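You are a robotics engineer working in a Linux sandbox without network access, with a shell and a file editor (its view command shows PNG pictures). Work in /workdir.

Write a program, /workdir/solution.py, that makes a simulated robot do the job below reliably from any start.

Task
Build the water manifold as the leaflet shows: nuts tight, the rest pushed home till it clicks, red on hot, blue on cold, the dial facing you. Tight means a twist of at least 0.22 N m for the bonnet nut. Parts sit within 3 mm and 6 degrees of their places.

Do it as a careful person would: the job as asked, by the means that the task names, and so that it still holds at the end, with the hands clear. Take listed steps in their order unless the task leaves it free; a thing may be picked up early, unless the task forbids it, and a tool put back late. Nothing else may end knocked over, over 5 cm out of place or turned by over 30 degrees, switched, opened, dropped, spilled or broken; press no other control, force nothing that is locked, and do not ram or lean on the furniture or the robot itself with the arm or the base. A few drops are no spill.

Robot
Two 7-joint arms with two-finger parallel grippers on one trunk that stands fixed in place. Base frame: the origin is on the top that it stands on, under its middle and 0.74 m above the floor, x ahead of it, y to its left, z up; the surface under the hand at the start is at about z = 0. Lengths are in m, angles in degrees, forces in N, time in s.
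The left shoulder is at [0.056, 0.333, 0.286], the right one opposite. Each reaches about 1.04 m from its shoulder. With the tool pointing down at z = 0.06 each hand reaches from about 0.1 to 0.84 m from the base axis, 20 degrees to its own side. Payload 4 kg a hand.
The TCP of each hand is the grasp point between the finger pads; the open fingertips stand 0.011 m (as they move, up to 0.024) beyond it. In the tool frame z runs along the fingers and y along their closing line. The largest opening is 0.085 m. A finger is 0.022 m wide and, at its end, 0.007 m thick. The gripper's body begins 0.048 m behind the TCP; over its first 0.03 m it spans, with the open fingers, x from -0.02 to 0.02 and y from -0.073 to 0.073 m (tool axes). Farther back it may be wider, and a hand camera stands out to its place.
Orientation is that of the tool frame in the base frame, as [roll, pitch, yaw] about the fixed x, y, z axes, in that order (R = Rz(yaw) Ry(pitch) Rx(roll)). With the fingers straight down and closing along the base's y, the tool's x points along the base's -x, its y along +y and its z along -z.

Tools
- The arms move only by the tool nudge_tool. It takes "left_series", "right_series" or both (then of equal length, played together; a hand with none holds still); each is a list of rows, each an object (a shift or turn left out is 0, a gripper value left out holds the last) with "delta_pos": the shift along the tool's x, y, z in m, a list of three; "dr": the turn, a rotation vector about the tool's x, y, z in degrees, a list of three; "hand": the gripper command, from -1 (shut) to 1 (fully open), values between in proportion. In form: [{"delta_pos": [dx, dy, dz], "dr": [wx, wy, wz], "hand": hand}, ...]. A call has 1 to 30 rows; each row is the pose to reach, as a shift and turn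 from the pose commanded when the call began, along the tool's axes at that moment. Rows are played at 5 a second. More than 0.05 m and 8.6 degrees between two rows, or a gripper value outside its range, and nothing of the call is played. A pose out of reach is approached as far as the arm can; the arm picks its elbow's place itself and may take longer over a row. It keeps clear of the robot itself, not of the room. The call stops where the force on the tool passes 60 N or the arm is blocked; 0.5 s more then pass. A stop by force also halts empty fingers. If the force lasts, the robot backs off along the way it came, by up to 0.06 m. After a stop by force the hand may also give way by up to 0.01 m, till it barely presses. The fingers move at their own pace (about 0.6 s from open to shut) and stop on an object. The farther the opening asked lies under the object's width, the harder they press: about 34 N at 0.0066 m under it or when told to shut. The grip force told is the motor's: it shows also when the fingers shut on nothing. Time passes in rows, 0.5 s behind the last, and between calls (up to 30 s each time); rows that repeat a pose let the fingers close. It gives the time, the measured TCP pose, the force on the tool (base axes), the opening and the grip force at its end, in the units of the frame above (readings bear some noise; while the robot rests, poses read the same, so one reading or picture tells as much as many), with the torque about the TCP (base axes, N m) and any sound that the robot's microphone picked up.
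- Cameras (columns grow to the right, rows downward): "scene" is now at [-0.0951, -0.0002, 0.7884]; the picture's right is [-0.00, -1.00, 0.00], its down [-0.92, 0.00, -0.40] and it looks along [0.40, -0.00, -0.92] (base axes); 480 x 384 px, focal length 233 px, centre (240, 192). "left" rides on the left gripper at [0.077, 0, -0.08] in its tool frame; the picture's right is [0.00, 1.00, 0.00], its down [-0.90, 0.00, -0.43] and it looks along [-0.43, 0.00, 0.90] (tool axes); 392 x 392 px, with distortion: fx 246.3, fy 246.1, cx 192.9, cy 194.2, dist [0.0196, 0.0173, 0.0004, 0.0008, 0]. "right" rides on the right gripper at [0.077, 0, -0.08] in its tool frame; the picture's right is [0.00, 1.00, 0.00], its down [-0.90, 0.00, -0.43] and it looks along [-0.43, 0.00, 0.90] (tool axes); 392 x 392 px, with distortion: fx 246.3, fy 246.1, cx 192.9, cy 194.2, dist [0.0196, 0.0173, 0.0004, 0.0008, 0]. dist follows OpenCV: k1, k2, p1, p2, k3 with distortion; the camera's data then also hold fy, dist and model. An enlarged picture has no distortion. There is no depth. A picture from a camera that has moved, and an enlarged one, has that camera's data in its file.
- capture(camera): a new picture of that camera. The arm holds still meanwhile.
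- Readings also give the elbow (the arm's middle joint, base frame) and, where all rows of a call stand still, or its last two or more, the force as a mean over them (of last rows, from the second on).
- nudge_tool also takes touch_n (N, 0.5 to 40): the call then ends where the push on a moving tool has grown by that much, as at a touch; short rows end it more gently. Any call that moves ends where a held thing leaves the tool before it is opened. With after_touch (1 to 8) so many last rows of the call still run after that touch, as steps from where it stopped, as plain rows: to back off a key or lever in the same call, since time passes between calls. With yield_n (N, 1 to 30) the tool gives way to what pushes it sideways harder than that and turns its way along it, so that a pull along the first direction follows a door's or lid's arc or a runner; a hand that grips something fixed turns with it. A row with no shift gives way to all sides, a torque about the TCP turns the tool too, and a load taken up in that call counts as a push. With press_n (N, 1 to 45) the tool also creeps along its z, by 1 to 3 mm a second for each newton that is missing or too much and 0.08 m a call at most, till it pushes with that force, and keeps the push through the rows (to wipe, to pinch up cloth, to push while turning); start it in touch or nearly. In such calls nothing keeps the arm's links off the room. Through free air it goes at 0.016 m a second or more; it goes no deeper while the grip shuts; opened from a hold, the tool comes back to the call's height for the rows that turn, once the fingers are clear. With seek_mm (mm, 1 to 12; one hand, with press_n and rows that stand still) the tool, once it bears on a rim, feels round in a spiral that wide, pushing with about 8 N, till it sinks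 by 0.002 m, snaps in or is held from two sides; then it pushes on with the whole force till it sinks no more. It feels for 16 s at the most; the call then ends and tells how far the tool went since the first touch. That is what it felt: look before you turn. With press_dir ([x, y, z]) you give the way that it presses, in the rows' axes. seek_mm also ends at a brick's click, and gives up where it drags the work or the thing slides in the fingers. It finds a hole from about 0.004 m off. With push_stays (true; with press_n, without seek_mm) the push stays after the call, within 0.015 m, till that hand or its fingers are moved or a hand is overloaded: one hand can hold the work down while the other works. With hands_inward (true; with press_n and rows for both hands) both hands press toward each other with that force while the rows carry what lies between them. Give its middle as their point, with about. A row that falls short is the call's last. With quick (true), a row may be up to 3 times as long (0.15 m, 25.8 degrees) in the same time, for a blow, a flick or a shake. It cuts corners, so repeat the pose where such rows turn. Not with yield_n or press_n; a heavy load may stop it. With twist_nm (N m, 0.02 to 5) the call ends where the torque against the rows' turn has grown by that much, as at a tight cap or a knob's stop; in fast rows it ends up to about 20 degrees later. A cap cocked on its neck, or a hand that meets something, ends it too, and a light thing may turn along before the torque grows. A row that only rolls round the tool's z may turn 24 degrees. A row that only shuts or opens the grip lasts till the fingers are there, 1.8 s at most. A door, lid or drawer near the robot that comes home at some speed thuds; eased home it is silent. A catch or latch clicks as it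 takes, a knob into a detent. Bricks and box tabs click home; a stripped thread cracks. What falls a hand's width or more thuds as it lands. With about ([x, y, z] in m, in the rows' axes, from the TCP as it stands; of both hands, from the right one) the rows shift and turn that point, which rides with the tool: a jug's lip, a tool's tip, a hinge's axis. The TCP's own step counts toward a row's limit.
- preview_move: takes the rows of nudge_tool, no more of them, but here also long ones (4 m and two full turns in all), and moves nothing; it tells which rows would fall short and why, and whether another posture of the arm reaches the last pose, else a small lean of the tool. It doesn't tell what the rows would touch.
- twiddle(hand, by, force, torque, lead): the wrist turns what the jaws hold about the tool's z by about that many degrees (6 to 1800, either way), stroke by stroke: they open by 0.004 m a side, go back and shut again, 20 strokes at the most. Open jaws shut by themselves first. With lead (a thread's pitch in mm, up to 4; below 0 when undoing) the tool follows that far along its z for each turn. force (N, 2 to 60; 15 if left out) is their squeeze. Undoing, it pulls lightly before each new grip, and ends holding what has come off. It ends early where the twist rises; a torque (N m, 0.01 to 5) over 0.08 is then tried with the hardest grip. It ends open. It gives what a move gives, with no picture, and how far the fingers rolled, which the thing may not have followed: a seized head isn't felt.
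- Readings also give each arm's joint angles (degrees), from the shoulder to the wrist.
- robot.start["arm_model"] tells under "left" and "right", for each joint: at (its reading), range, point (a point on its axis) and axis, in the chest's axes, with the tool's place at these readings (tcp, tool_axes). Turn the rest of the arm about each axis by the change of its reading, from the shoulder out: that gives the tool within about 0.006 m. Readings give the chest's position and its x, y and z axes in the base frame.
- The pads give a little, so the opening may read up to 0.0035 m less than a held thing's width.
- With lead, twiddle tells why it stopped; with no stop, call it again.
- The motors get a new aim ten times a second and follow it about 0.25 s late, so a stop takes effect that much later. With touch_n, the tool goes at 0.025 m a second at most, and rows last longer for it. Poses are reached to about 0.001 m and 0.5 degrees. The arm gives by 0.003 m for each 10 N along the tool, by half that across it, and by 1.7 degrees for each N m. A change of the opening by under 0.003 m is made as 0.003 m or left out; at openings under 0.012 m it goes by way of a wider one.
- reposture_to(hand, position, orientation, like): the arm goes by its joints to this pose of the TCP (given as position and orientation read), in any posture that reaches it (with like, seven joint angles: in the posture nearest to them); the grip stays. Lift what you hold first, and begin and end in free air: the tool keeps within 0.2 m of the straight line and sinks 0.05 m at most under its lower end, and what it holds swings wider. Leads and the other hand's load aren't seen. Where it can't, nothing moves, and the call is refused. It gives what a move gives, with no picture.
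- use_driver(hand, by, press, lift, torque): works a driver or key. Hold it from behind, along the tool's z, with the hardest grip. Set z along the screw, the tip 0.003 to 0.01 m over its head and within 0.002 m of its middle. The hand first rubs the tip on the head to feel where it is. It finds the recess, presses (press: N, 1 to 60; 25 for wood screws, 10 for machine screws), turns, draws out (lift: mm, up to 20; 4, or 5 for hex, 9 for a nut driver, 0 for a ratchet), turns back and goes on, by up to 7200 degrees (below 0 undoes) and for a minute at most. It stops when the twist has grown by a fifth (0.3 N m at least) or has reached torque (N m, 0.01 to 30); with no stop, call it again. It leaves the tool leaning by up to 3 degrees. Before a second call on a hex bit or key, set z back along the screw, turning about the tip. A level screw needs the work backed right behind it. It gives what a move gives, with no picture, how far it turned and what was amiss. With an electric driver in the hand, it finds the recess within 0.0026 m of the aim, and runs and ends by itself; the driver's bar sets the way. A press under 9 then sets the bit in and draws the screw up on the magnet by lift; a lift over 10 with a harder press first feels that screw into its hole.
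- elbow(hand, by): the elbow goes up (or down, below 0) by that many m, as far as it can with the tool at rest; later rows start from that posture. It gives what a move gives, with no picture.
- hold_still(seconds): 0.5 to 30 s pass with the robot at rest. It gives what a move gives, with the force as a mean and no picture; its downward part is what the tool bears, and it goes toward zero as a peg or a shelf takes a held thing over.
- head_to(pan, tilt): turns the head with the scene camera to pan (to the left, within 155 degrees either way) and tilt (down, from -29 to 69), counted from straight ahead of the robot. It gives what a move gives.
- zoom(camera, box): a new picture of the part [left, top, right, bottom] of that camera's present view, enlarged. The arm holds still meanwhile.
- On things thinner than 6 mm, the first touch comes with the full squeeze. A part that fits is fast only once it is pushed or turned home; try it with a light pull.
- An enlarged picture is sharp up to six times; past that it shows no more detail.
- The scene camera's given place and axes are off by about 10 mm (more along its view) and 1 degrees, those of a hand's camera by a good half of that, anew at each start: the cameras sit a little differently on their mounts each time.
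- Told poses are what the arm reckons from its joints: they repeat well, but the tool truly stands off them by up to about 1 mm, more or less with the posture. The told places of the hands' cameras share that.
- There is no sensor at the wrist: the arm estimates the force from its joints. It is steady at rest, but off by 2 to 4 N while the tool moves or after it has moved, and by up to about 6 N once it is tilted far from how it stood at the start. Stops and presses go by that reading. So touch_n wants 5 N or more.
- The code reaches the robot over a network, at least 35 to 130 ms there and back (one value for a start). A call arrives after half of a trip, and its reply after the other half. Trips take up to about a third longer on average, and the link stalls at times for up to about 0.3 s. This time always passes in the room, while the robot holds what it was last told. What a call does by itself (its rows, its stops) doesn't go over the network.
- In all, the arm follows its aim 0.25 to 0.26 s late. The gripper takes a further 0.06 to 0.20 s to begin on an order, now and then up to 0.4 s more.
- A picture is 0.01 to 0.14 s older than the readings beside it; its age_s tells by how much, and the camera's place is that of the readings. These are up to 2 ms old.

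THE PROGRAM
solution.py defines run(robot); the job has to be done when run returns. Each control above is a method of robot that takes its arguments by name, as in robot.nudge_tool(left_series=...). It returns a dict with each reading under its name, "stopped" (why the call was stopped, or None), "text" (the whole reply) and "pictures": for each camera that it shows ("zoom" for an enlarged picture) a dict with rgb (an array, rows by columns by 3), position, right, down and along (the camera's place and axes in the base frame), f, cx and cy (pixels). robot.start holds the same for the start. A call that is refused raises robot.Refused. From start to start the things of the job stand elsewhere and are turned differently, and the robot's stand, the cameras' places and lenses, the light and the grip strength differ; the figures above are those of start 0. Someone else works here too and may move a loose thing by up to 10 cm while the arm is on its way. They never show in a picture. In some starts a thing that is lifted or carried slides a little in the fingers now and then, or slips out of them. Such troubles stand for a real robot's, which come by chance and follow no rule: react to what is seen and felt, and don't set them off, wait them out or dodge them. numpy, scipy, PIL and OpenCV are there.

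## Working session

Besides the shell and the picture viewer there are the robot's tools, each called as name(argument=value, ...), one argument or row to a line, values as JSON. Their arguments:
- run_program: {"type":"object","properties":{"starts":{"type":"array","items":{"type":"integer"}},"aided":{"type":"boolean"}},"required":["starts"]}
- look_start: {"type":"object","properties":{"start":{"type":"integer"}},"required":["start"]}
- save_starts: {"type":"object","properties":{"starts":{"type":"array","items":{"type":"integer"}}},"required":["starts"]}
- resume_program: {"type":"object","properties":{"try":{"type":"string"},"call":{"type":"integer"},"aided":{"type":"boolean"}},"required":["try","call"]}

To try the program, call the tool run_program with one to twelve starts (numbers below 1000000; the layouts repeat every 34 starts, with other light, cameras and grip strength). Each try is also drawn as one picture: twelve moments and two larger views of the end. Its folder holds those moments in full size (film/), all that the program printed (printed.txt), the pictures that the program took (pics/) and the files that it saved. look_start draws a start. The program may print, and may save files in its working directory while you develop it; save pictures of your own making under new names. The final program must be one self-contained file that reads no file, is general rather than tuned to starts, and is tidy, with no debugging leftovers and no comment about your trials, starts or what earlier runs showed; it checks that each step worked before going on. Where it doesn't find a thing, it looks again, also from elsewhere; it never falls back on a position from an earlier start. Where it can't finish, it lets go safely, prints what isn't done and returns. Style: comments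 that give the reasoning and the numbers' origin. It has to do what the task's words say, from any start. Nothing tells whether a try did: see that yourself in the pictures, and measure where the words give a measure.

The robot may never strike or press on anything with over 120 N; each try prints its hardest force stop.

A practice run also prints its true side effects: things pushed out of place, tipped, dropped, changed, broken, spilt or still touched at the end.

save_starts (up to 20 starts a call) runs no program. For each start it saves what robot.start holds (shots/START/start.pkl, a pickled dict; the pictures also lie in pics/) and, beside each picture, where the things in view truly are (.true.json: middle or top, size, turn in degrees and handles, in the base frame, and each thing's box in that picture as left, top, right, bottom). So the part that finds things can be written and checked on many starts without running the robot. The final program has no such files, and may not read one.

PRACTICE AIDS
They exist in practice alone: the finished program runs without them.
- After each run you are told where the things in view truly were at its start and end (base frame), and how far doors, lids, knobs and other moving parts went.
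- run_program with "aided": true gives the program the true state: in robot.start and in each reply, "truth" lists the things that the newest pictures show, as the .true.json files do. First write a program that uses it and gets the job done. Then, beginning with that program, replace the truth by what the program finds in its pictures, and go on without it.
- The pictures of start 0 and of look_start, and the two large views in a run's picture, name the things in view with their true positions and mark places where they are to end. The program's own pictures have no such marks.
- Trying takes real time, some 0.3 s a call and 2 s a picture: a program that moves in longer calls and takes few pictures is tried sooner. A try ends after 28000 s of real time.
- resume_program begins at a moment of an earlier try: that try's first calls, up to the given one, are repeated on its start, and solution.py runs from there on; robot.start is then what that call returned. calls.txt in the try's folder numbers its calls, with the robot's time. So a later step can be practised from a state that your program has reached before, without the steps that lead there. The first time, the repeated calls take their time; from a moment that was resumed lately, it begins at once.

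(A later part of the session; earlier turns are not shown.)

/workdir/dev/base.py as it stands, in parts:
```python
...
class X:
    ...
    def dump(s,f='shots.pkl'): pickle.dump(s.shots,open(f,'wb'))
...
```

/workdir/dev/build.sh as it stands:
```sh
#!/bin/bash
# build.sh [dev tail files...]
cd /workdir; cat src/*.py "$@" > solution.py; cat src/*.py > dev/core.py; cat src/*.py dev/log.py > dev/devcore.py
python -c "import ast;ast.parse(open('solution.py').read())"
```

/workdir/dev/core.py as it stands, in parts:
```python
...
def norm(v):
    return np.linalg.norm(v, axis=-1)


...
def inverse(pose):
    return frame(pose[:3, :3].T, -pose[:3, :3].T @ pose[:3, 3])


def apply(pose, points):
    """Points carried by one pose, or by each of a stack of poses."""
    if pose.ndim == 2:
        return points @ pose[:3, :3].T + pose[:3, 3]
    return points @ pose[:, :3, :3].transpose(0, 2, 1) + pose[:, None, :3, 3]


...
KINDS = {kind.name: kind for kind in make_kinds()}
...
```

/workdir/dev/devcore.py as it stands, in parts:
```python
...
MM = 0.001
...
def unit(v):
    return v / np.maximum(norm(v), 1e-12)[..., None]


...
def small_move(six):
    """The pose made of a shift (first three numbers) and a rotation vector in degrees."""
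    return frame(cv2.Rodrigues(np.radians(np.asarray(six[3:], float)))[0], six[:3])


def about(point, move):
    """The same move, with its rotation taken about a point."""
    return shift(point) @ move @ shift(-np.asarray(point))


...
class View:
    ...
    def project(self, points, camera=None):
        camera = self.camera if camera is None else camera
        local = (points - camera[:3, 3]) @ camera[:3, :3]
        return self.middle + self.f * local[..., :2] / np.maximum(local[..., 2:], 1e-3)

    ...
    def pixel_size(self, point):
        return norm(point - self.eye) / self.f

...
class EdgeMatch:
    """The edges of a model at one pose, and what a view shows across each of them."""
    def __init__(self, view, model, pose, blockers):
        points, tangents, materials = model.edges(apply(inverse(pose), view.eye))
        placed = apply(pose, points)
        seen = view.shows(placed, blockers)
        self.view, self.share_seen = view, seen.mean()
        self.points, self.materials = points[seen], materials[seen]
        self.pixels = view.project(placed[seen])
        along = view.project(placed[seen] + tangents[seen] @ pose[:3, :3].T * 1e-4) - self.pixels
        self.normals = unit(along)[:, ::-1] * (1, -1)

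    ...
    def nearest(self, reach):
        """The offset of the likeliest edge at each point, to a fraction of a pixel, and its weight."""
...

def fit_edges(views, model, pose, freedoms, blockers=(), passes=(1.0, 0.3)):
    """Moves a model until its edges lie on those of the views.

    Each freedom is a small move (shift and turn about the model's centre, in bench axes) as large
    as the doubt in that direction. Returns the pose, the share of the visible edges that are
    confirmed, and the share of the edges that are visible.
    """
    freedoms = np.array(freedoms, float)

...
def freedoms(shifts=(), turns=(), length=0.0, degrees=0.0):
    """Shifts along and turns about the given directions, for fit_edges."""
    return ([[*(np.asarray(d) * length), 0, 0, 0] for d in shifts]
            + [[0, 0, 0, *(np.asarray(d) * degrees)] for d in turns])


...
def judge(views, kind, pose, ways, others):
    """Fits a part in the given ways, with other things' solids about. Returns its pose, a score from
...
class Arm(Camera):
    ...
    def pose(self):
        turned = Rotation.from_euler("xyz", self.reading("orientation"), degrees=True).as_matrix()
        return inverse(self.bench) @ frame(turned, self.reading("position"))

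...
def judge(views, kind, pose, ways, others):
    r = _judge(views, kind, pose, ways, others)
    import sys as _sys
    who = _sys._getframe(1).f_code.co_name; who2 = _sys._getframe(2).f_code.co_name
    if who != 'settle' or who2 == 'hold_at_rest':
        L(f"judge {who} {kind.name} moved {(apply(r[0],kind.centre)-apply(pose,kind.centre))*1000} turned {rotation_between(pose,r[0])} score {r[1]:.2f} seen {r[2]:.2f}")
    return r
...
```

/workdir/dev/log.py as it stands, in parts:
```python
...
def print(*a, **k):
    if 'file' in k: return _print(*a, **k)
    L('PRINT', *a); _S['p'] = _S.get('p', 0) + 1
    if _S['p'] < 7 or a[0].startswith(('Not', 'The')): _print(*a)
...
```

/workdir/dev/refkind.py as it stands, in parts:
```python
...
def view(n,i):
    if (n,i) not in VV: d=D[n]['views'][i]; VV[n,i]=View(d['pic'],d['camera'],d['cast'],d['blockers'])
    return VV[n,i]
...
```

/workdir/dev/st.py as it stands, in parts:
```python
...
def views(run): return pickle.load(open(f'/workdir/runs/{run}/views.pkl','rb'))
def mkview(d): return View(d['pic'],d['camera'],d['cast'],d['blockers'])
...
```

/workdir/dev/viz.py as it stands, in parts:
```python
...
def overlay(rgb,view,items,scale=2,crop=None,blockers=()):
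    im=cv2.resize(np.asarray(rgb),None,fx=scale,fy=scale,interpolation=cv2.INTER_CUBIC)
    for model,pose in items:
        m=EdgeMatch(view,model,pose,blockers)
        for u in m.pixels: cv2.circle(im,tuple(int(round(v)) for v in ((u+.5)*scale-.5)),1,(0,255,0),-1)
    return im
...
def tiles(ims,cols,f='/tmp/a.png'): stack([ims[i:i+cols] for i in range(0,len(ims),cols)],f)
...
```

```bash
cd /workdir; cat dev/viz.py; cat > /tmp/v.py <<'E'
from st import *
V=views('021_start2')['views']
ims=[]
for d in V:
    if d['n'] in (337,340,346,357,359,375): ims.append(cv2.resize(d['pic']['rgb'],(400,400)))
tiles(ims,3)
E
cd dev; python /tmp/v.py 2>&1 || PYTHONPATH=/workdir/dev python /tmp/v.py
```

```text
import sys; sys.path.insert(0,'/workdir/dev')
import numpy as np, cv2, pickle, time
from core import *
np.set_printoptions(precision=4,suppress=True,linewidth=200)
def overlay(rgb,view,items,scale=2,crop=None,blockers=()):
    im=cv2.resize(np.asarray(rgb),None,fx=scale,fy=scale,interpolation=cv2.INTER_CUBIC)
    for model,pose in items:
        m=EdgeMatch(view,model,pose,blockers)
        for u in m.pixels: cv2.circle(im,tuple(int(round(v)) for v in ((u+.5)*scale-.5)),1,(0,255,0),-1)
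    return im
def stack(rows,f='/tmp/a.png'):
    R=[]
    for r in rows:
        h=max(i.shape[0] for i in r); R.append(np.hstack([np.pad(i,((0,h-i.shape[0]),(0,4),(0,0))) for i in r]))
    w=max(i.shape[1] for i in R); cv2.imwrite(f,np.vstack([np.pad(i,((0,4),(0,w-i.shape[1]),(0,0))) for i in R])[:,:,::-1])
def tiles(ims,cols,f='/tmp/a.png'): stack([ims[i:i+cols] for i in range(0,len(ims),cols)],f)
PAL=np.array([(255,0,0),(0,60,255),(255,130,30),(255,255,0),(0,0,0),(0,0,0),(0,130,90),(0,0,0),(0,0,0)],np.float32)
def matmap(v): return np.clip(v.materials@PAL,0,255).astype(np.uint8)
def big(im,k): return cv2.resize(im,None,fx=k,fy=k,interpolation=cv2.INTER_NEAREST)
Traceback (most recent call last):
  File "/tmp/v.py", line 1, in <module>
    from st import *
ModuleNotFoundError: No module named 'st'Traceback (most recent call last):
  File "/tmp/v.py", line 1, in <module>
    from st import *
  File "/workdir/dev/st.py", line 2, in <module>
    import devcore
  File "/workdir/dev/devcore.py", line 17, in <module>
    import cv2
ModuleNotFoundError: No module named 'cv2'
```

```bash
cd /workdir; echo "PP=$PYTHONPATH"; cat > dev/py <<'E'
#!/bin/bash
cd /workdir; { echo "import sys; sys.path.insert(0,'/workdir/dev'); from st import *"; cat; } > /tmp/_s.py; python /tmp/_s.py "$@"
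E
chmod +x dev/py; dev/py <<'E'
from viz import overlay
V=views('021_start2')['views']
ims=[]
for d in V:
    if d['n'] in (334,337,346,357,359,375):
        v=mkview(d); it=[(KINDS[d['held'][0]],d['tool']@d['held'][1])] if d['held'] else []
        ims.append(cv2.resize(overlay(d['pic']['rgb'],v,it,1),(450,450)))
tiles(ims,3)
E
```

```text
(no output)
```

View /tmp/a.png

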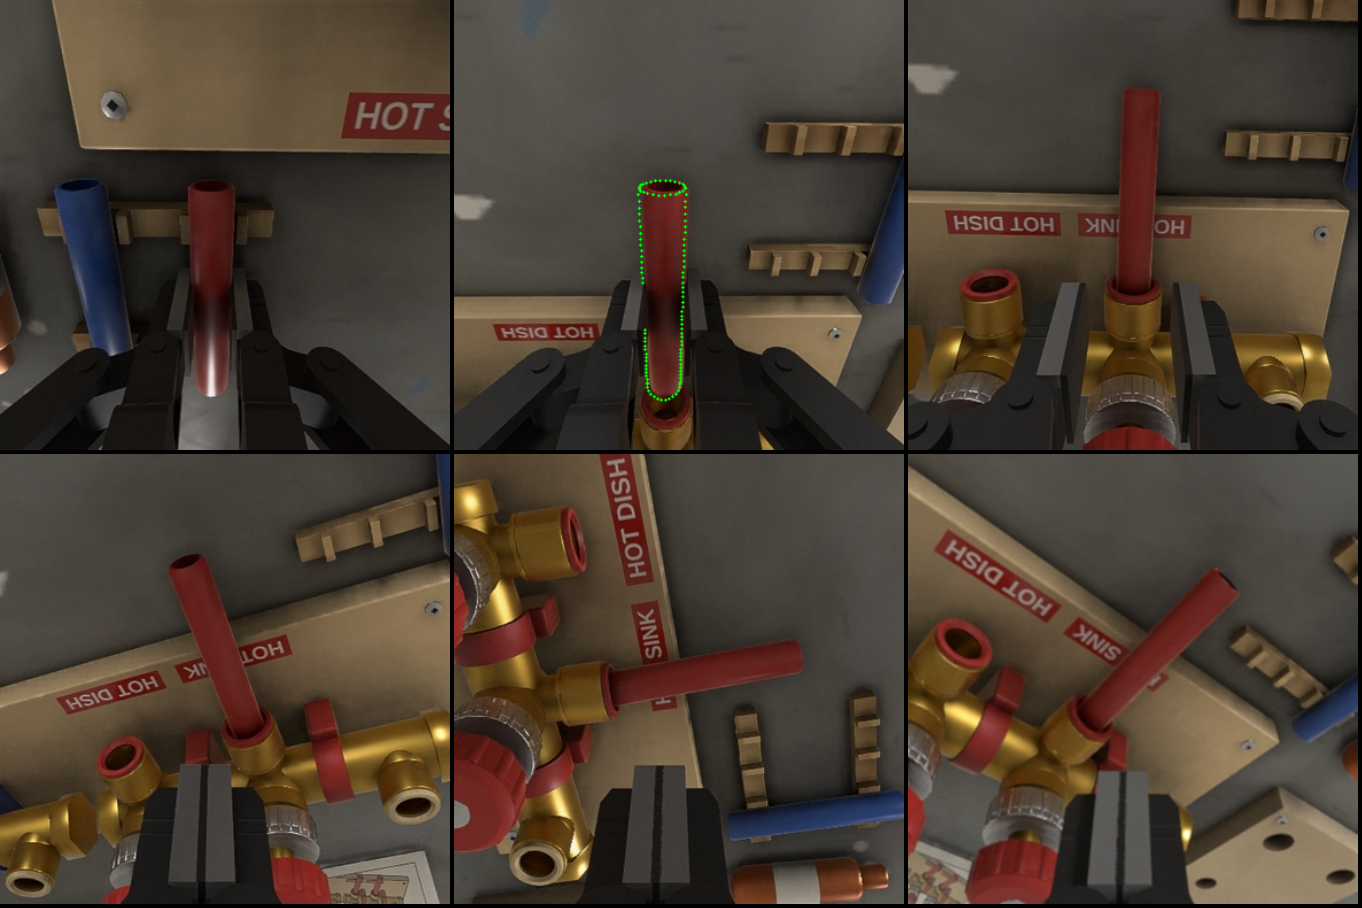

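```bash
cd /workdir; dev/py <<'E'
D=views('021_start2'); T=D['truth']; k=sorted(T)[60]; print(k,T[k][0])
E
cat > dev/holds.py <<'E'
import sys; sys.path.insert(0,'/workdir/dev'); from st import *
np.set_printoptions(precision=1,suppress=True)
for run in sys.argv[1:]:
    D=views(run); T=D['truth']; print(run); last=None
    for d in D['views']:
        if d['tag'] not in ('hold_at_rest','measure_hold'): continue
        B=D['bench'][d['cam']=='right']; tool=B@d['tool']
        ts=[t for t in T.get(d['n'],[]) if 'middle' in t]
        if not ts: continue
        t=min(ts,key=lambda t:norm(np.array(t['middle'])-tool[:3,3]))
        c=apply(inverse(tool),np.array(t['middle']))*1000
        if norm(c)>60: continue
        if d['tag']=='hold_at_rest': first=c; printed=False; name=t['name']; n0=d['n']; continue
        est=apply(d['held'][1],KINDS[d['held'][0]].centre)*1000
        if norm(c-first)>1.5 or norm(est-c)>2.2: print('  ',n0,d['n'],name,'true slide',c-first,'est(before this look)-true',est-c, 'g',np.round(-tool[2,:3],1))
E
python dev/holds.py 020_start0 020_start1 021_start{2,3,4,5}
```

```text
62 {'name': 'valve cartridge', 'centre': [0.33, 0.283, 0.026], 'size': [0.02, 0.02, 0.052], 'yaw': -175.0, 'tilt': 0, 'foot_top_z': [0.0, 0.052]}
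020_start0
020_start1
021_start2
021_start3
021_start4
021_start5
```

```bash
cd /workdir; sed -i "s/'middle'/'centre'/g" dev/holds.py; python dev/holds.py 020_start0 020_start1 020_start2 021_start{2,3,4,5}
```

```text
020_start0
   312 318 red pipe stub true slide [-0.3  0.3 -0.3] est(before this look)-true [-1.5 -0.2  4.6] g [-0. -0.  1.]
   358 366 blue pipe stub true slide [0.4 0.2 0.2] est(before this look)-true [-2.3 -0.7  4.3] g [-0.1 -0.   1. ]
   388 394 blue pipe stub true slide [ 0.5 -0.4 -0.1] est(before this look)-true [4.2 0.6 5.3] g [0.1 0.  1. ]
   388 398 blue pipe stub true slide [0.5 0.  0.1] est(before this look)-true [4.3 0.2 5.1] g [ 0.1 -0.   1. ]
   388 403 blue pipe stub true slide [ 0.5 -0.1  0.1] est(before this look)-true [4.2 0.3 5.1] g [ 0.1 -0.   1. ]
020_start1
   105 113 valve cartridge true slide [ 0.2  0.7 -0.3] est(before this look)-true [-2.6  0.3  5. ] g [-0.2  0.   1. ]
   274 280 blue valve wheel true slide [ 1.6 -0.8 -0.6] est(before this look)-true [0.  0.5 1. ] g [-0. -0.  1.]
020_start2
   244 249 valve cartridge true slide [ 0.6 -0.1  1.6] est(before this look)-true [ 0.2  0.3 -2.2] g [0.3 0.  1. ]
   244 252 valve cartridge true slide [0.3 0.1 1.5] est(before this look)-true [-1.8  0.4  4. ] g [0.3 0.  1. ]
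   395 400 bonnet nut true slide [-1.8 -0.6  0.8] est(before this look)-true [ 0.9  1.1 -0.3] g [ 0. -0.  1.]
   418 424 bonnet nut true slide [-0.5 -1.7  1. ] est(before this look)-true [-0.2  1.9  0.1] g [0. 0. 1.]
   518 524 blue valve wheel true slide [-1.1 -0.9 -0.3] est(before this look)-true [ 3.5  1.  -0.5] g [-0.9 -0.   0.5]
021_start2
   70 74 valve cartridge true slide [-0.5  0.2  3.3] est(before this look)-true [ 0.5  0.  -3.3] g [0.3 0.  1. ]
   70 77 valve cartridge true slide [-0.3  0.3  2.2] est(before this look)-true [-1.4  0.3  4.8] g [0.3 0.  1. ]
   240 244 bonnet nut true slide [-0.4 -1.7  0.3] est(before this look)-true [0.2 1.7 0.9] g [0. 0. 1.]
   334 340 red pipe stub true slide [ 0.5 -1.4 -0. ] est(before this look)-true [-3.6  0.8  5.5] g [-0.1 -0.   1. ]
   431 437 red pipe stub true slide [-0.7  0.1 -0.7] est(before this look)-true [ 2.2 -0.1  0.8] g [-0. -0.  1.]
   431 445 red pipe stub true slide [-1.2 -0.3  0.6] est(before this look)-true [-1.4  0.1  3.8] g [0.1 0.  1. ]
   456 462 red pipe stub true slide [-0.2  0.6 -0.5] est(before this look)-true [-0.5 -1.3  3. ] g [0.1 0.  1. ]
   456 466 red pipe stub true slide [ 0.2  0.6 -1.1] est(before this look)-true [-0.9 -1.2  3.6] g [ 0.1 -0.   1. ]
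   456 471 red pipe stub true slide [-0.3  0.3 -1. ] est(before this look)-true [-0.4 -1.   3.5] g [0.1 0.  1. ]
   497 504 blue pipe stub true slide [-1.2  0.8  0.2] est(before this look)-true [-1.8 -0.3  5.1] g [-0.1  0.3  1. ]
021_start3
   67 73 valve cartridge true slide [-0.7  0.1 -0.5] est(before this look)-true [-2.2  0.3  5.3] g [0. 0. 1.]
   294 300 red pipe stub true slide [0.1 0.9 0.1] est(before this look)-true [-2.5 -0.4  4.3] g [-0.1  0.   1. ]
021_start4
   307 315 red pipe stub true slide [ 0.1 -0.1 -0.8] est(before this look)-true [-2.2  0.1  5.3] g [-0.1 -0.3  1. ]
   359 363 blue pipe stub true slide [ 1.3 -0.7  1. ] est(before this look)-true [-0.5  0.4 -1.1] g [-0.3 -0.3  0.9]
   359 366 blue pipe stub true slide [ 0.3 -0.3  0.5] est(before this look)-true [ 2.3 -0.3  2.2] g [-0.3 -0.3  0.9]
   359 370 blue pipe stub true slide [ 1.1 -0.4  0.1] est(before this look)-true [ 1.5 -0.2  2.6] g [-0.3 -0.3  0.9]
   359 374 blue pipe stub true slide [ 0.7 -0.5  0.9] est(before this look)-true [ 1.9 -0.1  1.9] g [-0.3 -0.3  0.9]
   359 379 blue pipe stub true slide [ 1.1 -0.6  0.2] est(before this look)-true [ 1.5 -0.   2.5] g [-0.3 -0.3  0.9]
   359 383 blue pipe stub true slide [ 0.8 -0.7  0.6] est(before this look)-true [1.8 0.1 2.2] g [-0.3 -0.3  0.9]
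   359 388 blue pipe stub true slide [ 0.9 -0.4  0.2] est(before this look)-true [ 1.7 -0.2  2.5] g [-0.3 -0.3  0.9]
   359 393 blue pipe stub true slide [ 0.6 -0.3 -0.1] est(before this look)-true [ 2.  -0.3  2.8] g [-0.3 -0.3  0.9]
021_start5
   111 118 valve cartridge true slide [-0.1 -0.2 -0.4] est(before this look)-true [-2.9  0.2  5.2] g [ 0.1 -0.   1. ]
   303 309 red pipe stub true slide [-0.4  0.6 -0.1] est(before this look)-true [-1.7 -0.2  3.8] g [-0. -0.  1.]
   331 338 red pipe stub true slide [ 0.2 -0.   1.6] est(before this look)-true [3.4 0.6 3.8] g [0.  0.3 1. ]
   364 372 blue pipe stub true slide [0.1 0.2 0.1] est(before this look)-true [-1.7  0.3 -1.5] g [-0.1 -0.   1. ]
   364 375 blue pipe stub true slide [-0.4  0.3 -0.6] est(before this look)-true [ 1.1 -0.3  6.2] g [0.1 0.  1. ]
   364 378 blue pipe stub true slide [-0.7 -0.2 -0.3] est(before this look)-true [-1.5  0.3  4.5] g [-0.1 -0.   1. ]
   422 428 blue pipe stub true slide [ 0.4 -0.1 -0.5] est(before this look)-true [5.2 0.6 4.6] g [-0. -0.  1.]
   422 432 blue pipe stub true slide [ 0.2  0.2 -0.5] est(before this look)-true [5.3 0.3 4.6] g [-0. -0.  1.]
   422 437 blue pipe stub true slide [ 0.3  0.4 -0.5] est(before this look)-true [5.3 0.1 4.6] g [ 0. -0.  1.]
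```

```bash
cd /workdir; cat > dev/holds2.py <<'E'
import sys; sys.path.insert(0,'/workdir/dev'); from st import *
import devcore; devcore.L=lambda *a:0
np.set_printoptions(precision=1,suppress=True)
def fit(d,kind,hold):
    v=mkview(d); tool=d['tool']; x,y,z=tool[:3,:3].T; fall=unit(y*y[2]-Z)
    turns=[y]+[(tool@hold)[:3,0]]*(not kind.round)
    r=max((judge([v],kind,tool@hold,freedoms([fall],turns,doubt,doubt/MM)+freedoms([y],(),0.3*MM),[]) for doubt in (1.5*MM,5*MM)),key=lambda f:f[1])
    return inverse(tool)@r[0],r[1]
rows=collections.defaultdict(list)
for run in sys.argv[1:]:
    D=views(run); T=D['truth']; ref=None
    for d in D['views']:
        if d['tag']=='hold_at_rest': ref=d; hold=None; continue
        if d['tag']!='measure_hold' or ref is None or hold is not None: continue
        kind=KINDS[d['held'][0]]; hold=d['held'][1]
        B=D['bench'][d['cam']=='right']
        def true(d):
            tool=B@d['tool']; ts=[t for t in T.get(d['n'],[]) if t['name']==kind.name]
            if not ts: return np.full(3,np.nan)
            t=min(ts,key=lambda t:norm(np.array(t['centre'])-tool[:3,3])); c=apply(inverse(tool),np.array(t['centre']))*1000
            return c if norm(c)<60 else c*np.nan
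        h0,s0=fit(ref,kind,hold); h1,s1=fit(d,kind,h0)
        c=lambda h:apply(h,kind.centre)*1000
        r=lambda a,b:Rotation.from_matrix(b[:3,:3]@a[:3,:3].T).as_rotvec(degrees=True)[1]
        rows[kind.family].append([*(c(hold)-true(ref)),*(c(h0)-c(hold))[[0,2]],r(hold,h0),*(c(h1)-c(h0))[[0,2]],r(h0,h1),*(true(d)-true(ref))[[0,2]],s0*10,s1*10,d['n']/100,int(run.split('start')[1])])
pickle.dump(dict(rows),open('/tmp/rows.pkl','wb'))
print('cols: hold-true xyz | bias x z rot | delta x z rot | true slide x z | s0 s1')
for k,R in rows.items():
    R=np.array(R); print(k,len(R)); print('  mean',np.nanmean(R,0)[:13]); print('  sd  ',np.nanstd(R,0)[:13])
    for r in R:
        if abs(r[6:8]).max()>1 or abs(r[8])>2 or abs(r[9:11]).max()>1.6: print('     ',r[:13],round(r[13]*100),int(r[14]))
E
time python dev/holds2.py 020_start0 020_start1 020_start2 021_start{2,3,4,5}
```

```text
cols: hold-true xyz | bias x z rot | delta x z rot | true slide x z | s0 s1
cartridge 28
  mean [ 0.1  0.1  0.1 -0.   0.4 -0.3  0.1  0.4  0.2  0.   0.2  7.5  7.6]
  sd   [0.5 0.5 0.3 0.1 0.5 1.6 0.2 0.7 1.3 0.6 0.7 1.3 0.9]
      [ 0.2 -0.4 -0.6 -0.1  0.3 -0.3 -0.3  1.1 -1.  -0.7 -0.2  7.3  8.7] 109 0
      [ 0.8  0.2 -0.6  0.2  0.6  2.2  0.2  0.9 -1.8  0.6  1.6  5.   7.9] 249 2
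      [-0.8  0.7  0.3  0.   0.  -0.7  0.3  1.2  1.  -1.4  0.2  6.4  8.8] 298 2
      [-0.1  0.3 -0.   0.2  0.6  2.4  0.6  2.3 -2.5 -0.5  3.3  5.3  8.3] 74 2
      [-0.9  0.2  0.5  0.   0.1 -0.6  0.3  1.   0.9 -1.   0.6  6.7  8.9] 95 2
      [-0.5  0.5  0.3 -0.   2.3  5.7  0.  -1.4 -4.4  0.5 -0.3  7.9  7.1] 78 4
nut 28
  mean [ 0.4  0.1  0.5 -0.   0.1  0.3 -0.   0.3 -0.3 -0.   0.4  8.6  6.1]
  sd   [0.6 0.6 0.4 0.2 0.3 0.5 0.2 0.5 0.7 0.6 0.4 0.5 0.9]
      [-0.9  0.5  0.5  0.   0.1  0.5  0.   0.8 -0.6 -1.8  0.8  8.9  5.8] 400 2
      [ 0.7 -0.2  1.  -0.3  0.5  0.5 -0.9  1.6 -0.1 -0.1  0.6  8.4  5.5] 188 3
      [-0.5 -0.7  0.7 -0.   0.   0.3 -0.   1.2 -1.7  0.4  0.   9.   5.9] 123 4
      [-0.2  0.2  0.6  0.   0.1  0.2  0.   1.  -1.1 -0.1  0.1  8.7  6.2] 180 5
wheel 28
  mean [-0.1  0.1  0.6  0.   0.2  1.  -0.   0.  -0.1 -0.1  0.3  8.2  8.2]
  sd   [0.8 0.5 0.4 0.1 0.2 1.1 0.2 0.6 0.9 0.7 0.3 1.1 0.9]
      [ 1.7 -0.4  0.4 -0.   0.1 -0.5  0.  -0.5  1.9  1.6 -0.6  8.8  8.6] 280 1
      [ 0.4  0.5  0.5  0.   0.1  2.9 -0.   1.3 -2.2  0.3  0.6  8.9  8.8] 229 4
      [ 0.3  0.   0.9  0.   0.2  1.5 -0.4 -1.6  1.1 -1.2  0.2  8.2  8.5] 252 4
stub 25
  mean [ 0.3 -0.1  0.2 -0.   1.1  0.7 -0.   1.5 -0.2  0.  -0.1  6.5  7.1]
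  sd   [0.8 0.6 0.5 0.1 1.8 2.6 0.1 2.  2.3 0.4 0.6 0.8 0.9]
      [ 0.7 -0.5  0.1  0.   5.1  4.   0.   2.8  1.7  0.4 -0.3  6.3  5.5] 363 0
      [ 0.3 -0.1 -0.4  0.   2.9 -1.1  0.   3.4  2.4  0.5  0.4  6.9  7.3] 391 0
      [ 0.2  0.7  0.1 -0.   1.7 -1.  -0.   1.1 -0.3 -0.  -0.6  7.5  8.2] 322 1
      [ 0.8 -0.3  1.3  0.   2.  10.1  0.   3.4 -6.9  0.6  0.3  7.2  7.6] 340 1
      [-0.9 -1.2 -0.3  0.   1.3 -1.3 -0.   1.4 -0.1  0.2 -0.7  5.8  6.9] 383 1
      [ 1.4  0.   0.1 -0.  -3.3  4.6 -0.   2.7  1.3 -0.7 -0.7  6.   5.4] 437 2
      [ 1.6 -0.8 -0.3 -0.  -2.7  4.1 -0.   2.7  0.7  0.1 -0.9  6.   6.5] 459 2
      [ 1.1  0.   0.1 -0.   2.3  1.8  0.  -2.2 -2.1 -0.4 -0.4  5.1  7.2] 501 2
      [ 1.   0.8  0.6 -0.   0.6  0.5 -0.   0.8 -2.8 -0.3  0.1  6.8  6.9] 297 3
      [-0.4  0.2  1.6  0.   0.5  0.6  0.   1.2 -2.2 -0.3  0.7  6.6  6.3] 346 3
      [-0.6 -0.5 -0.  -0.   2.6 -2.  -0.   4.6  3.8  0.3 -0.7  6.6  7.3] 311 4
      [ 0.8 -0.3 -0.1 -0.4  1.5  0.3 -0.6  2.3 -2.   1.3  1.   7.2  8.5] 363 4
      [-0.8  0.3 -0.1 -0.   2.6 -1.2 -0.   1.5  0.1 -0.6  1.   7.4  7.5] 335 5
      [ 0.7  0.2  0.2  0.   0.2  0.3  0.   6.6  5.9  0.  -0.6  6.   5.3] 369 5
      [ 1.   0.5 -0.  -0.   0.2  0.3 -0.   5.1 -1.8 -0.2 -0.1  5.9  6.6] 425 5
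arrester 10
  mean [ 0.   0.   0.4  0.5  1.4  0.2 -0.2  0.2 -0.2  nan  nan  5.2  4.7]
  sd   [0.2 0.5 0.1 1.7 1.2 0.9 0.8 0.3 0.9 nan nan 1.9 1.7]
      [ nan  nan  nan  0.2  0.8  0.5 -2.1  0.6 -0.7  nan  nan  4.1  4.6] 436 4
gauge 8
  mean [ 0.1  0.4  0.5 -0.3  0.4 -0.4  0.4  0.7 -0.6  nan  nan  7.   7.3]
  sd   [0.  0.  0.  0.3 0.2 0.9 0.6 0.7 2.8 nan nan 0.9 0.4]
      [ nan  nan  nan -0.   0.1  1.4 -0.   1.7 -1.3  nan  nan  5.3  6.7] 464 0
      [ 0.1  0.4  0.5 -0.7  0.7 -0.9  1.7  1.7 -7.9  nan  nan  8.   6.7] 448 1
      [ nan  nan  nan -0.6  0.4 -1.1  0.7  1.2  1.3  nan  nan  7.5  7.7] 469 4/workdir/dev/holds2.py:29: RuntimeWarning: Mean of empty slice
  R=np.array(R); print(k,len(R)); print('  mean',np.nanmean(R,0)[:13]); print('  sd  ',np.nanstd(R,0)[:13])
numpy/lib/_nanfunctions_impl.py:2015: RuntimeWarning: Degrees of freedom <= 0 for slice.
  var = nanvar(a, axis=axis, dtype=dtype, out=out, ddof=ddof,

real	0m32.208s
user	0m31.099s
sys	0m1.028s
```

```bash
cd /workdir; cat > /tmp/e.py <<'E'
import sys; sys.path.insert(0,'/workdir/dev'); from ed import *
sub('3_vision.py','self.points, self.materials = points[seen], materials[seen]','self.points, self.tangents, self.materials = points[seen], tangents[seen], materials[seen]')
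sub('3_vision.py','view.project(placed[seen] + tangents[seen] @ pose','view.project(placed[seen] + self.tangents @ pose')
sub('3_vision.py','def fit_edges(views','''class Likeness:
    """The edges of a held part just as one picture shows them, so free of its model's errors. A slide
    along the pads moves the part up or down the picture, so only the edges across that are kept."""

    def __init__(self, view, kind, pose):
        match = EdgeMatch(view, kind, pose, ())
        offset, weight = match.nearest(3) if len(match.points) else np.zeros((2, 0))
        across = match.normals @ view.camera[:3, :2].T @ pose[:3, :3]
        points = match.points + across * (offset * view.pixel_size(apply(pose, match.points)))[:, None]
        kept = (weight > 0.3) & (abs(match.normals[:, 1]) > 0.6)
        self.centre, self.outline = kind.centre, (points[kept], match.tangents[kept], match.materials[kept])

    def edges(self, _eye):
        return self.outline


def fit_edges(views''')
E
python /tmp/e.py; dev/build.sh dev/log.py
cat > dev/holds3.py <<'E'
import sys; sys.path.insert(0,'/workdir/dev'); from st import *
import devcore; devcore.L=lambda *a:0
np.set_printoptions(precision=1,suppress=True)
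def fit(d,like,hold):
    v=mkview(d); tool=d['tool']; x,y,z=tool[:3,:3].T; fall=unit(y*y[2]-Z)
    s0=fit_edges([v],like,tool@hold,freedoms([fall],(),0.02*MM),passes=(1,))[1]
    r=max((fit_edges([v],like,tool@hold,freedoms([fall],[y],doubt,doubt/MM)+freedoms([np.cross(y,fall)],(),0.15*doubt)) for doubt in (1.5*MM,5*MM)),key=lambda f:f[1])
    return inverse(tool)@r[0],s0,r[1]
rows=collections.defaultdict(list); syn=collections.defaultdict(list); rng=np.random.default_rng(0)
for run in sys.argv[1:]:
    D=views(run); T=D['truth']; ref=None
    for d in D['views']:
        if d['tag']=='hold_at_rest': ref=d; hold=None; continue
        if d['tag']!='measure_hold' or ref is None or hold is not None: continue
        kind=KINDS[d['held'][0]]; hold=d['held'][1]
        like=Likeness(mkview(ref),kind,ref['tool']@hold)
        h1,s0,s1=fit(d,like,hold)
        c=lambda h:apply(h,kind.centre)*1000
        r=lambda a,b:Rotation.from_matrix(b[:3,:3]@a[:3,:3].T).as_rotvec(degrees=True)[1]
        rows[kind.family].append([*(c(h1)-c(hold))[[0,2]],r(hold,h1),s0*10,s1*10,len(like.outline[0]),d['n'],int(run.split('start')[1])])
        g=unit(-d['tool'][2,:3]*(1,0,1)); wrong=about(c(hold)/1000,small_move([*(-g*rng.uniform(0.002,0.006)),0,rng.normal(0,3),0]))@hold
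        h2,s0,s1=fit(d,like,wrong)
        syn[kind.family].append([*(c(h2)-c(hold))[[0,2]],r(hold,h2),s0*10,s1*10,len(like.outline[0]),d['n'],int(run.split('start')[1])])
print('cols: delta x z rot | s0 s1 n')
for rr in rows,syn:
  for k,R in rr.items():
    R=np.array(R); print(k,len(R),'mean',np.nanmean(R,0)[:6],'sd',np.nanstd(R,0)[:6], 'min gain',(R[:,4]-R[:,3]).min().round(1))
    for r in R:
        if abs(r[:2]).max()>1.3 or abs(r[2])>2.5: print('     ',r)
  print()
E
time python dev/holds3.py 020_start0 020_start1 020_start2 021_start{2,3,4,5}
```

```text
cols: delta x z rot | s0 s1 n
cartridge 28 mean [ 0.1  0.5  0.8  8.8  9.  48.7] sd [0.2 0.7 0.6 0.8 0.2 4.1] min gain -0.2
      [  0.4   2.    2.3   7.8   9.   49.  249.    2. ]
      [ 0.9  2.9  1.   4.7  9.  52.  74.   2. ]
nut 28 mean [ 0.1  0.1  0.1  8.4  8.4 57.2] sd [0.3 0.4 0.9 0.7 0.7 5.2] min gain -0.1
      [ -0.4  -0.9  -3.3   7.4   7.7  65.  122.    3. ]
wheel 28 mean [-0.   0.  -0.1  7.9  8.1 51.4] sd [0.3 0.6 0.9 1.  0.6 9.2] min gain -0.0
      [  0.4   0.6  -3.7   6.3   7.4  19.  524.    2. ]
      [ -0.5  -1.7   0.2   4.3   7.8  40.  252.    4. ]
stub 25 mean [-0.   0.1 -1.5  7.7  8.4 18.1] sd [0.4 3.7 3.6 2.2 1.8 5.9] min gain -0.1
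      [ -0.3   1.7  -0.4   9.    9.2  25.  315.    0. ]
      [  0.4  -5.   -5.6   9.3   9.5  26.  344.    0. ]
      [  0.4  -3.3  -8.3   8.9   9.5  20.  363.    0. ]
      [ -0.6   2.6  -2.9   9.1   9.7  26.  322.    1. ]
      [  0.2  -2.1 -11.2   8.5   9.4  26.  360.    1. ]
      [  0.1  -3.   -7.2   8.8   9.   15.  337.    2. ]
      [ -0.1  -1.    5.7   3.3   7.9  15.  437.    2. ]
      [ -0.1  -0.4   4.    3.7   8.6  14.  459.    2. ]
      [  0.1  -2.3   0.7   8.4   9.   13.  297.    3. ]
      [ -0.8   1.6  -1.9   9.    9.3  24.  293.    4. ]
      [  1.2  15.3   2.1   6.    8.1  26.  335.    5. ]
      [ -0.   -5.9  -2.9   8.    8.6  14.  369.    5. ]
      [  0.2   3.2  -4.    7.4   7.5  12.  425.    5. ]
arrester 10 mean [ 0.9 -0.6 -0.6  7.2  8.  41.5] sd [ 2.   1.8  0.9  1.3  0.8 15.8] min gain -0.0
      [  6.4  -5.9  -0.9   6.2   6.9  22.  430.    0. ]
      [  1.4   0.3   0.2   5.4   8.1  56.  449.    0. ]
      [  0.8  -0.6  -2.8   4.9   6.   16.  427.    1. ]
gauge 8 mean [ 0.2  0.8 -0.8  7.3  8.2 67.8] sd [ 0.7  0.8  3.4  1.2  0.5 10.1] min gain 0.1
      [  1.2   2.4  -9.4   4.5   8.3  65.  448.    1. ]
      [  0.9   1.2   2.9   7.6   9.   82.  469.    4. ]

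cartridge 28 mean [ 0.2  0.2  0.6  6.2  9.  48.7] sd [0.2 0.8 0.7 1.2 0.2 4.1] min gain 1.0
      [  0.4   2.    2.3   3.8   9.   49.  249.    2. ]
      [ 0.8  3.2  1.6  3.4  9.  52.  74.   2. ]
nut 28 mean [ 0.2 -0.  -0.   3.8  8.4 57.2] sd [0.3 0.4 1.1 1.7 0.7 5.2] min gain 0.4
      [ -0.4  -1.   -3.3   2.5   7.6  65.  122.    3. ]
wheel 28 mean [ 0.1 -0.1 -0.2  4.1  8.1 51.4] sd [0.3 0.6 1.  1.9 0.6 9.2] min gain 0.0
      [  0.7   0.2  -3.7   4.5   7.4  19.  524.    2. ]
      [ -0.5  -1.7  -0.1   7.8   7.8  40.  252.    4. ]
      [  0.6  -1.4  -1.1   8.9   8.9  39.  248.    5. ]
stub 25 mean [ 0.1 -2.6 -4.1  5.6  8.3 18.1] sd [0.4 2.5 4.7 2.3 1.8 5.9] min gain -0.4
      [ -0.2   1.5  -0.2   6.5   9.2  25.  315.    0. ]
      [  0.2  -4.8  -5.6   7.9   9.5  26.  344.    0. ]
      [  0.5  -3.8  -7.8   3.7   9.5  20.  363.    0. ]
      [  0.3  -2.6  -3.6   5.3   7.5  17.  391.    0. ]
      [  0.9  -5.   -6.1   6.7   9.4  26.  322.    1. ]
      [  0.1  -4.3  -7.4   9.    9.3  26.  360.    1. ]
      [  0.2  -3.4  -7.3   7.    8.8  15.  337.    2. ]
      [ -0.   -1.1   5.7   3.7   7.9  15.  437.    2. ]
      [ -0.   -0.7   4.5   3.5   8.6  14.  459.    2. ]
      [ -1.3  -5.1  -3.1   0.    0.    7.  486.    2. ]
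      [  0.1  -1.6  -0.7   4.    9.1   8.  501.    2. ]
      [ -0.1  -6.4  -3.3   8.    8.8  13.  297.    3. ]
      [ -0.1  -6.   -1.3   7.9   7.4  13.  346.    3. ]
      [  0.2  -0.4 -10.2   4.7   7.9  21.  364.    3. ]
      [  0.5  -4.4  -5.2   7.3   9.3  24.  293.    4. ]
      [  0.1  -2.8  -6.5   6.6   8.1  18.  311.    4. ]
      [  0.2  -3.8  -6.4   9.    9.2  20.  344.    4. ]
      [ -0.1  -5.   -9.7   8.2   8.9  16.  306.    5. ]
      [  0.3  -1.2 -15.6   6.2   7.4  26.  335.    5. ]
      [  0.3  -6.8  -9.1   3.    9.1  14.  369.    5. ]
      [  0.3   2.8  -3.6   0.8   7.5  12.  425.    5. ]
arrester 10 mean [ 1.2 -0.8  0.2  2.8  8.1 41.5] sd [ 2.   2.   1.3  1.3  0.5 15.8] min gain 1.7
      [  6.8  -6.3  -1.1   4.8   7.3  22.  430.    0. ]
      [  2.3  -2.3   3.3   5.3   7.   16.  427.    1. ]
gauge 8 mean [ 0.2  0.7 -0.8  3.3  8.2 67.8] sd [ 0.8  0.8  3.6  0.8  0.5 10.1] min gain 3.6
      [  1.3   2.3  -9.7   2.8   8.3  65.  448.    1. ]
      [  0.9   1.2   2.9   4.6   9.   82.  469.    4. ]

real	0m21.400s
user	0m20.614s
sys	0m0.924s
```

```bash
cd /workdir; dev/py <<'E'
from viz import overlay
ims=[]
for run,n in (('020_start0',344),('021_start2',437),('021_start2',459),('021_start5',335),('021_start5',425),('020_start1',448),('020_start0',430),('021_start4',252)):
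    V=views(run)['views']; i=[k for k,d in enumerate(V) if d['n']==n][0]; d=V[i]; ref=[e for e in V[:i] if e['tag']=='hold_at_rest'][-1]
    kind=KINDS[d['held'][0]]; hold=d['held'][1]; like=Likeness(mkview(ref),kind,ref['tool']@hold)
    for e in (ref,d):
        im=overlay(e['pic']['rgb'],mkview(e),[(like,e['tool']@hold)],1)
        h,w=im.shape[:2]; ims.append(cv2.resize(im[int(h*.3):int(h*.98),int(w*.32):int(w*.68)],None,fx=.75*640/w,fy=.75*640/w))
print(im.shape)
tiles(ims,8)
E
```

```text
(392, 392, 3)
```

View /tmp/a.png

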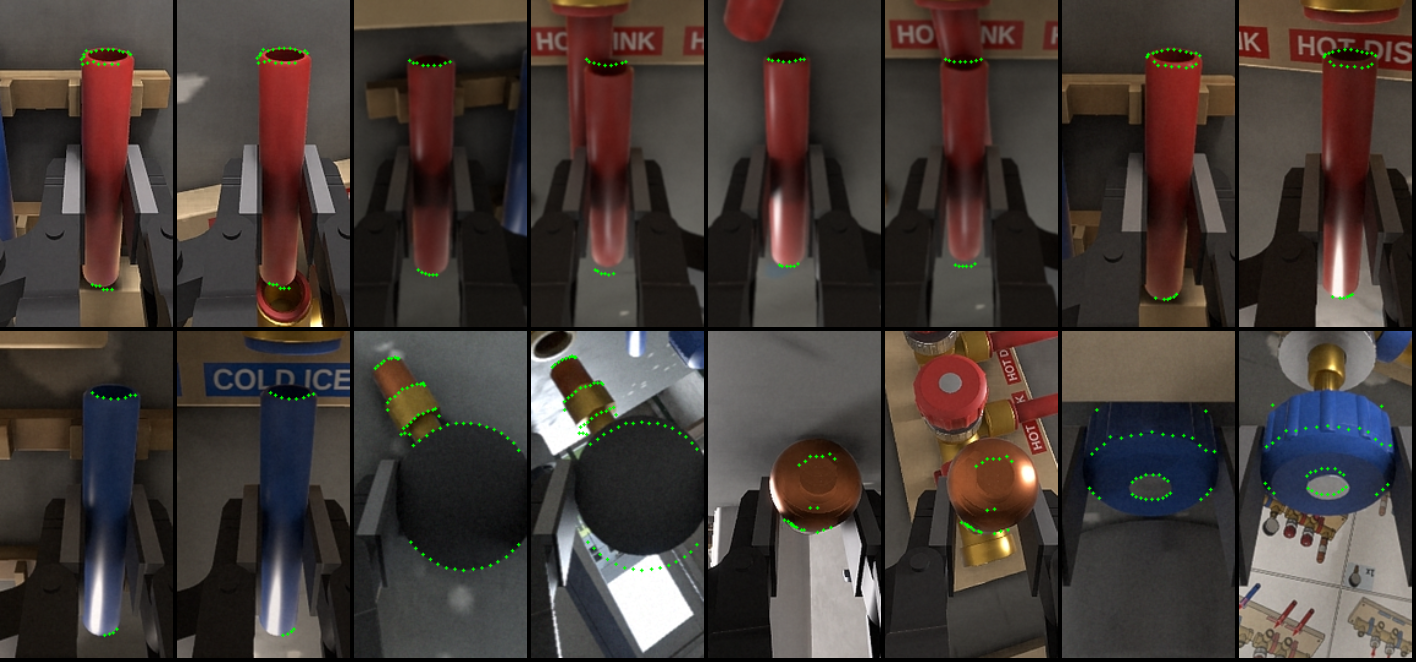

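```bash
cd /workdir; sed -e 's/^rows=coll/import inspect\nsrc=inspect.getsource(Likeness).replace("> 0.6",">= 0"); exec(src)\nrows=coll/' dev/holds3.py > /tmp/h4.py; python /tmp/h4.py 020_start0 020_start1 020_start2 021_start{2,3,4,5}
```

```text
cols: delta x z rot | s0 s1 n
cartridge 28 mean [  0.1   0.5   0.9   8.6   8.9 105.3] sd [0.3 0.8 0.7 0.7 0.4 8.8] min gain -0.3
      [  0.2   2.3   2.4   7.8   8.9 107.  249.    2. ]
      [  0.8   3.    1.1   5.8   9.  109.   74.    2. ]
      [  0.2   1.4   2.1   8.7   9.2 110.   95.    2. ]
nut 28 mean [ 0.   0.2 -0.1  8.3  8.4 92.3] sd [0.3 0.5 0.7 0.5 0.5 8.7] min gain -0.1
      [ -0.5  -0.4  -2.5   7.6   8.  101.  122.    3. ]
      [ -0.6   1.4   0.7   9.2   9.2  78.  188.    3. ]
wheel 28 mean [ 0.  -0.  -0.   8.4  8.5 90.2] sd [ 0.4  0.6  0.8  0.7  0.6 15.8] min gain -0.0
      [  0.9  -0.1  -3.3   7.    7.7  31.  524.    2. ]
      [ -0.4  -1.9   0.5   6.7   8.6  79.  252.    4. ]
stub 25 mean [-0.4  2.6  0.6  7.8  8.1 94.1] sd [ 0.5  2.5  2.3  0.9  0.7 10. ] min gain -0.3
      [ -1.5   8.9   1.9   7.5   8.5 111.  315.    0. ]
      [ -0.8   2.2  -0.8   6.9   7.  104.  363.    0. ]
      [ -0.9   2.8  -0.1   8.1   8.3 105.  391.    0. ]
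      [ -0.4   2.   -2.3   8.7   8.9 102.  322.    1. ]
      [ -1.    2.8  -2.9   8.3   8.7  90.  360.    1. ]
      [ -0.5   3.6   3.4   6.9   7.6  94.  337.    2. ]
      [  0.6   3.    0.2   6.1   6.7  91.  437.    2. ]
      [ -0.7   0.4   3.9   6.9   7.9  75.  459.    2. ]
      [  0.6   2.4   2.    7.1   7.1  71.  486.    2. ]
      [ -0.2   6.3   4.5   7.5   7.9  75.  501.    2. ]
      [ -0.8   5.4   3.8   7.9   8.7 100.  297.    3. ]
      [ -0.3   3.5   2.1   8.5   8.7 101.  327.    3. ]
      [ -1.    5.9   2.7   7.8   8.7 103.  306.    5. ]
      [  0.    1.6  -1.8   8.2   8.8  99.  335.    5. ]
      [ -0.5   8.1   5.8   5.6   6.5 100.  369.    5. ]
      [ -0.9   3.6   0.8   7.5   7.9  99.  425.    5. ]
arrester 10 mean [ 0.2  0.  -0.4  7.1  7.6 92.4] sd [ 1.3  1.4  0.7  0.8  0.5 38.2] min gain -0.0
      [ -1.8   2.8   0.7   6.4   7.3  27.  430.    0. ]
      [  1.3   0.4   0.    6.3   7.5 123.  449.    0. ]
      [  2.8  -3.2  -1.6   5.5   6.6  23.  427.    1. ]
      [ -1.6   0.3  -0.3   7.5   8.3  72.  436.    4. ]
gauge 8 mean [  0.3   0.6  -1.1   7.6   8.3 127. ] sd [ 0.7  0.9  3.2  1.   0.4 20.2] min gain -0.0
      [  1.    2.5  -9.3   5.3   8.  120.  448.    1. ]

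cartridge 28 mean [  0.2   0.2   0.5   6.8   8.9 105.3] sd [0.3 1.  1.2 0.9 0.4 8.8] min gain 0.5
      [  0.2   2.2   2.4   5.    8.9 107.  249.    2. ]
      [  0.6   3.4   1.9   4.7   8.9 109.   74.    2. ]
      [  0.8  -1.6  -0.9   8.    9.1 115.   89.    3. ]
      [ 0.2 -0.8 -2.9  6.2  8.8 90.  78.   4. ]
      [  0.2  -1.4  -3.    7.5   9.2 101.   93.    4. ]
nut 28 mean [ 0.1  0.   0.1  4.8  8.4 92.3] sd [0.4 0.5 0.9 1.4 0.5 8.7] min gain 0.6
      [ -0.5  -0.7  -3.    3.9   7.9 101.  122.    3. ]
wheel 28 mean [ 0.1 -0.1 -0.   5.4  8.5 90.2] sd [ 0.4  0.6  1.   1.5  0.6 15.8] min gain 0.1
      [  1.1  -0.3  -3.5   5.3   7.7  31.  524.    2. ]
      [ -0.4  -1.8   0.3   8.5   8.6  79.  252.    4. ]
stub 25 mean [-0.4  1.5 -0.9  6.7  8.  94.1] sd [ 0.5  3.6  4.4  1.2  0.8 10. ] min gain 0.1
      [ -1.5   8.7   2.    6.    8.5 111.  315.    0. ]
      [  0.2  -4.6  -5.8   8.2   8.8 100.  344.    0. ]
      [ -0.7   1.9  -0.7   4.7   7.  104.  363.    0. ]
      [ -0.9   2.6  -0.1   5.5   8.3 105.  391.    0. ]
      [ -0.4   1.9  -2.2   8.    8.9 102.  322.    1. ]
      [ -0.2  -0.4 -13.3   7.9   8.3  90.  360.    1. ]
      [ -0.4   4.    8.5   5.9   7.1  91.  437.    2. ]
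      [ -0.5   2.1   5.5   6.6   7.6  75.  459.    2. ]
      [ -1.1  -4.3  -4.6   5.7   6.9  71.  486.    2. ]
      [ -0.1   6.9  -1.2   6.3   7.7  75.  501.    2. ]
      [ -0.9   5.5   3.6   7.2   8.7 100.  297.    3. ]
      [ -0.3   3.1   1.7   7.5   8.7 101.  327.    3. ]
      [ -0.9   1.3  -2.8   6.    7.3  93.  346.    3. ]
      [  0.1  -1.1  -3.2   7.5   8.6  92.  364.    3. ]
      [ -0.1  -3.4  -6.    8.6   9.1  82.  293.    4. ]
      [  0.1  -2.9  -3.6   6.    6.6  98.  311.    4. ]
      [  0.3  -3.6  -6.4   8.    8.1  91.  344.    4. ]
      [ -1.1   5.9   2.4   7.6   8.7 103.  306.    5. ]
      [ -0.1   1.6  -2.1   7.2   8.7  99.  335.    5. ]
      [ -0.4   7.7   5.8   3.9   6.5 100.  369.    5. ]
      [ -0.8   3.6   1.    4.8   7.9  99.  425.    5. ]
arrester 10 mean [ 0.2  0.2  0.4  5.   7.6 92.4] sd [ 0.9  1.   1.2  0.6  0.4 38.2] min gain 1.4
      [ -1.4   2.3   0.8   5.4   7.3  27.  430.    0. ]
      [  1.8  -1.6   3.4   5.8   7.1  23.  427.    1. ]
gauge 8 mean [  0.3   0.6  -1.1   4.5   8.2 127. ] sd [ 0.7  0.9  3.4  1.1  0.4 20.2] min gain 2.1
      [  1.1   2.4  -9.7   3.    7.9 120.  448.    1. ]
      [  0.9   1.1   2.6   5.    8.8 151.  469.    4. ]
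```

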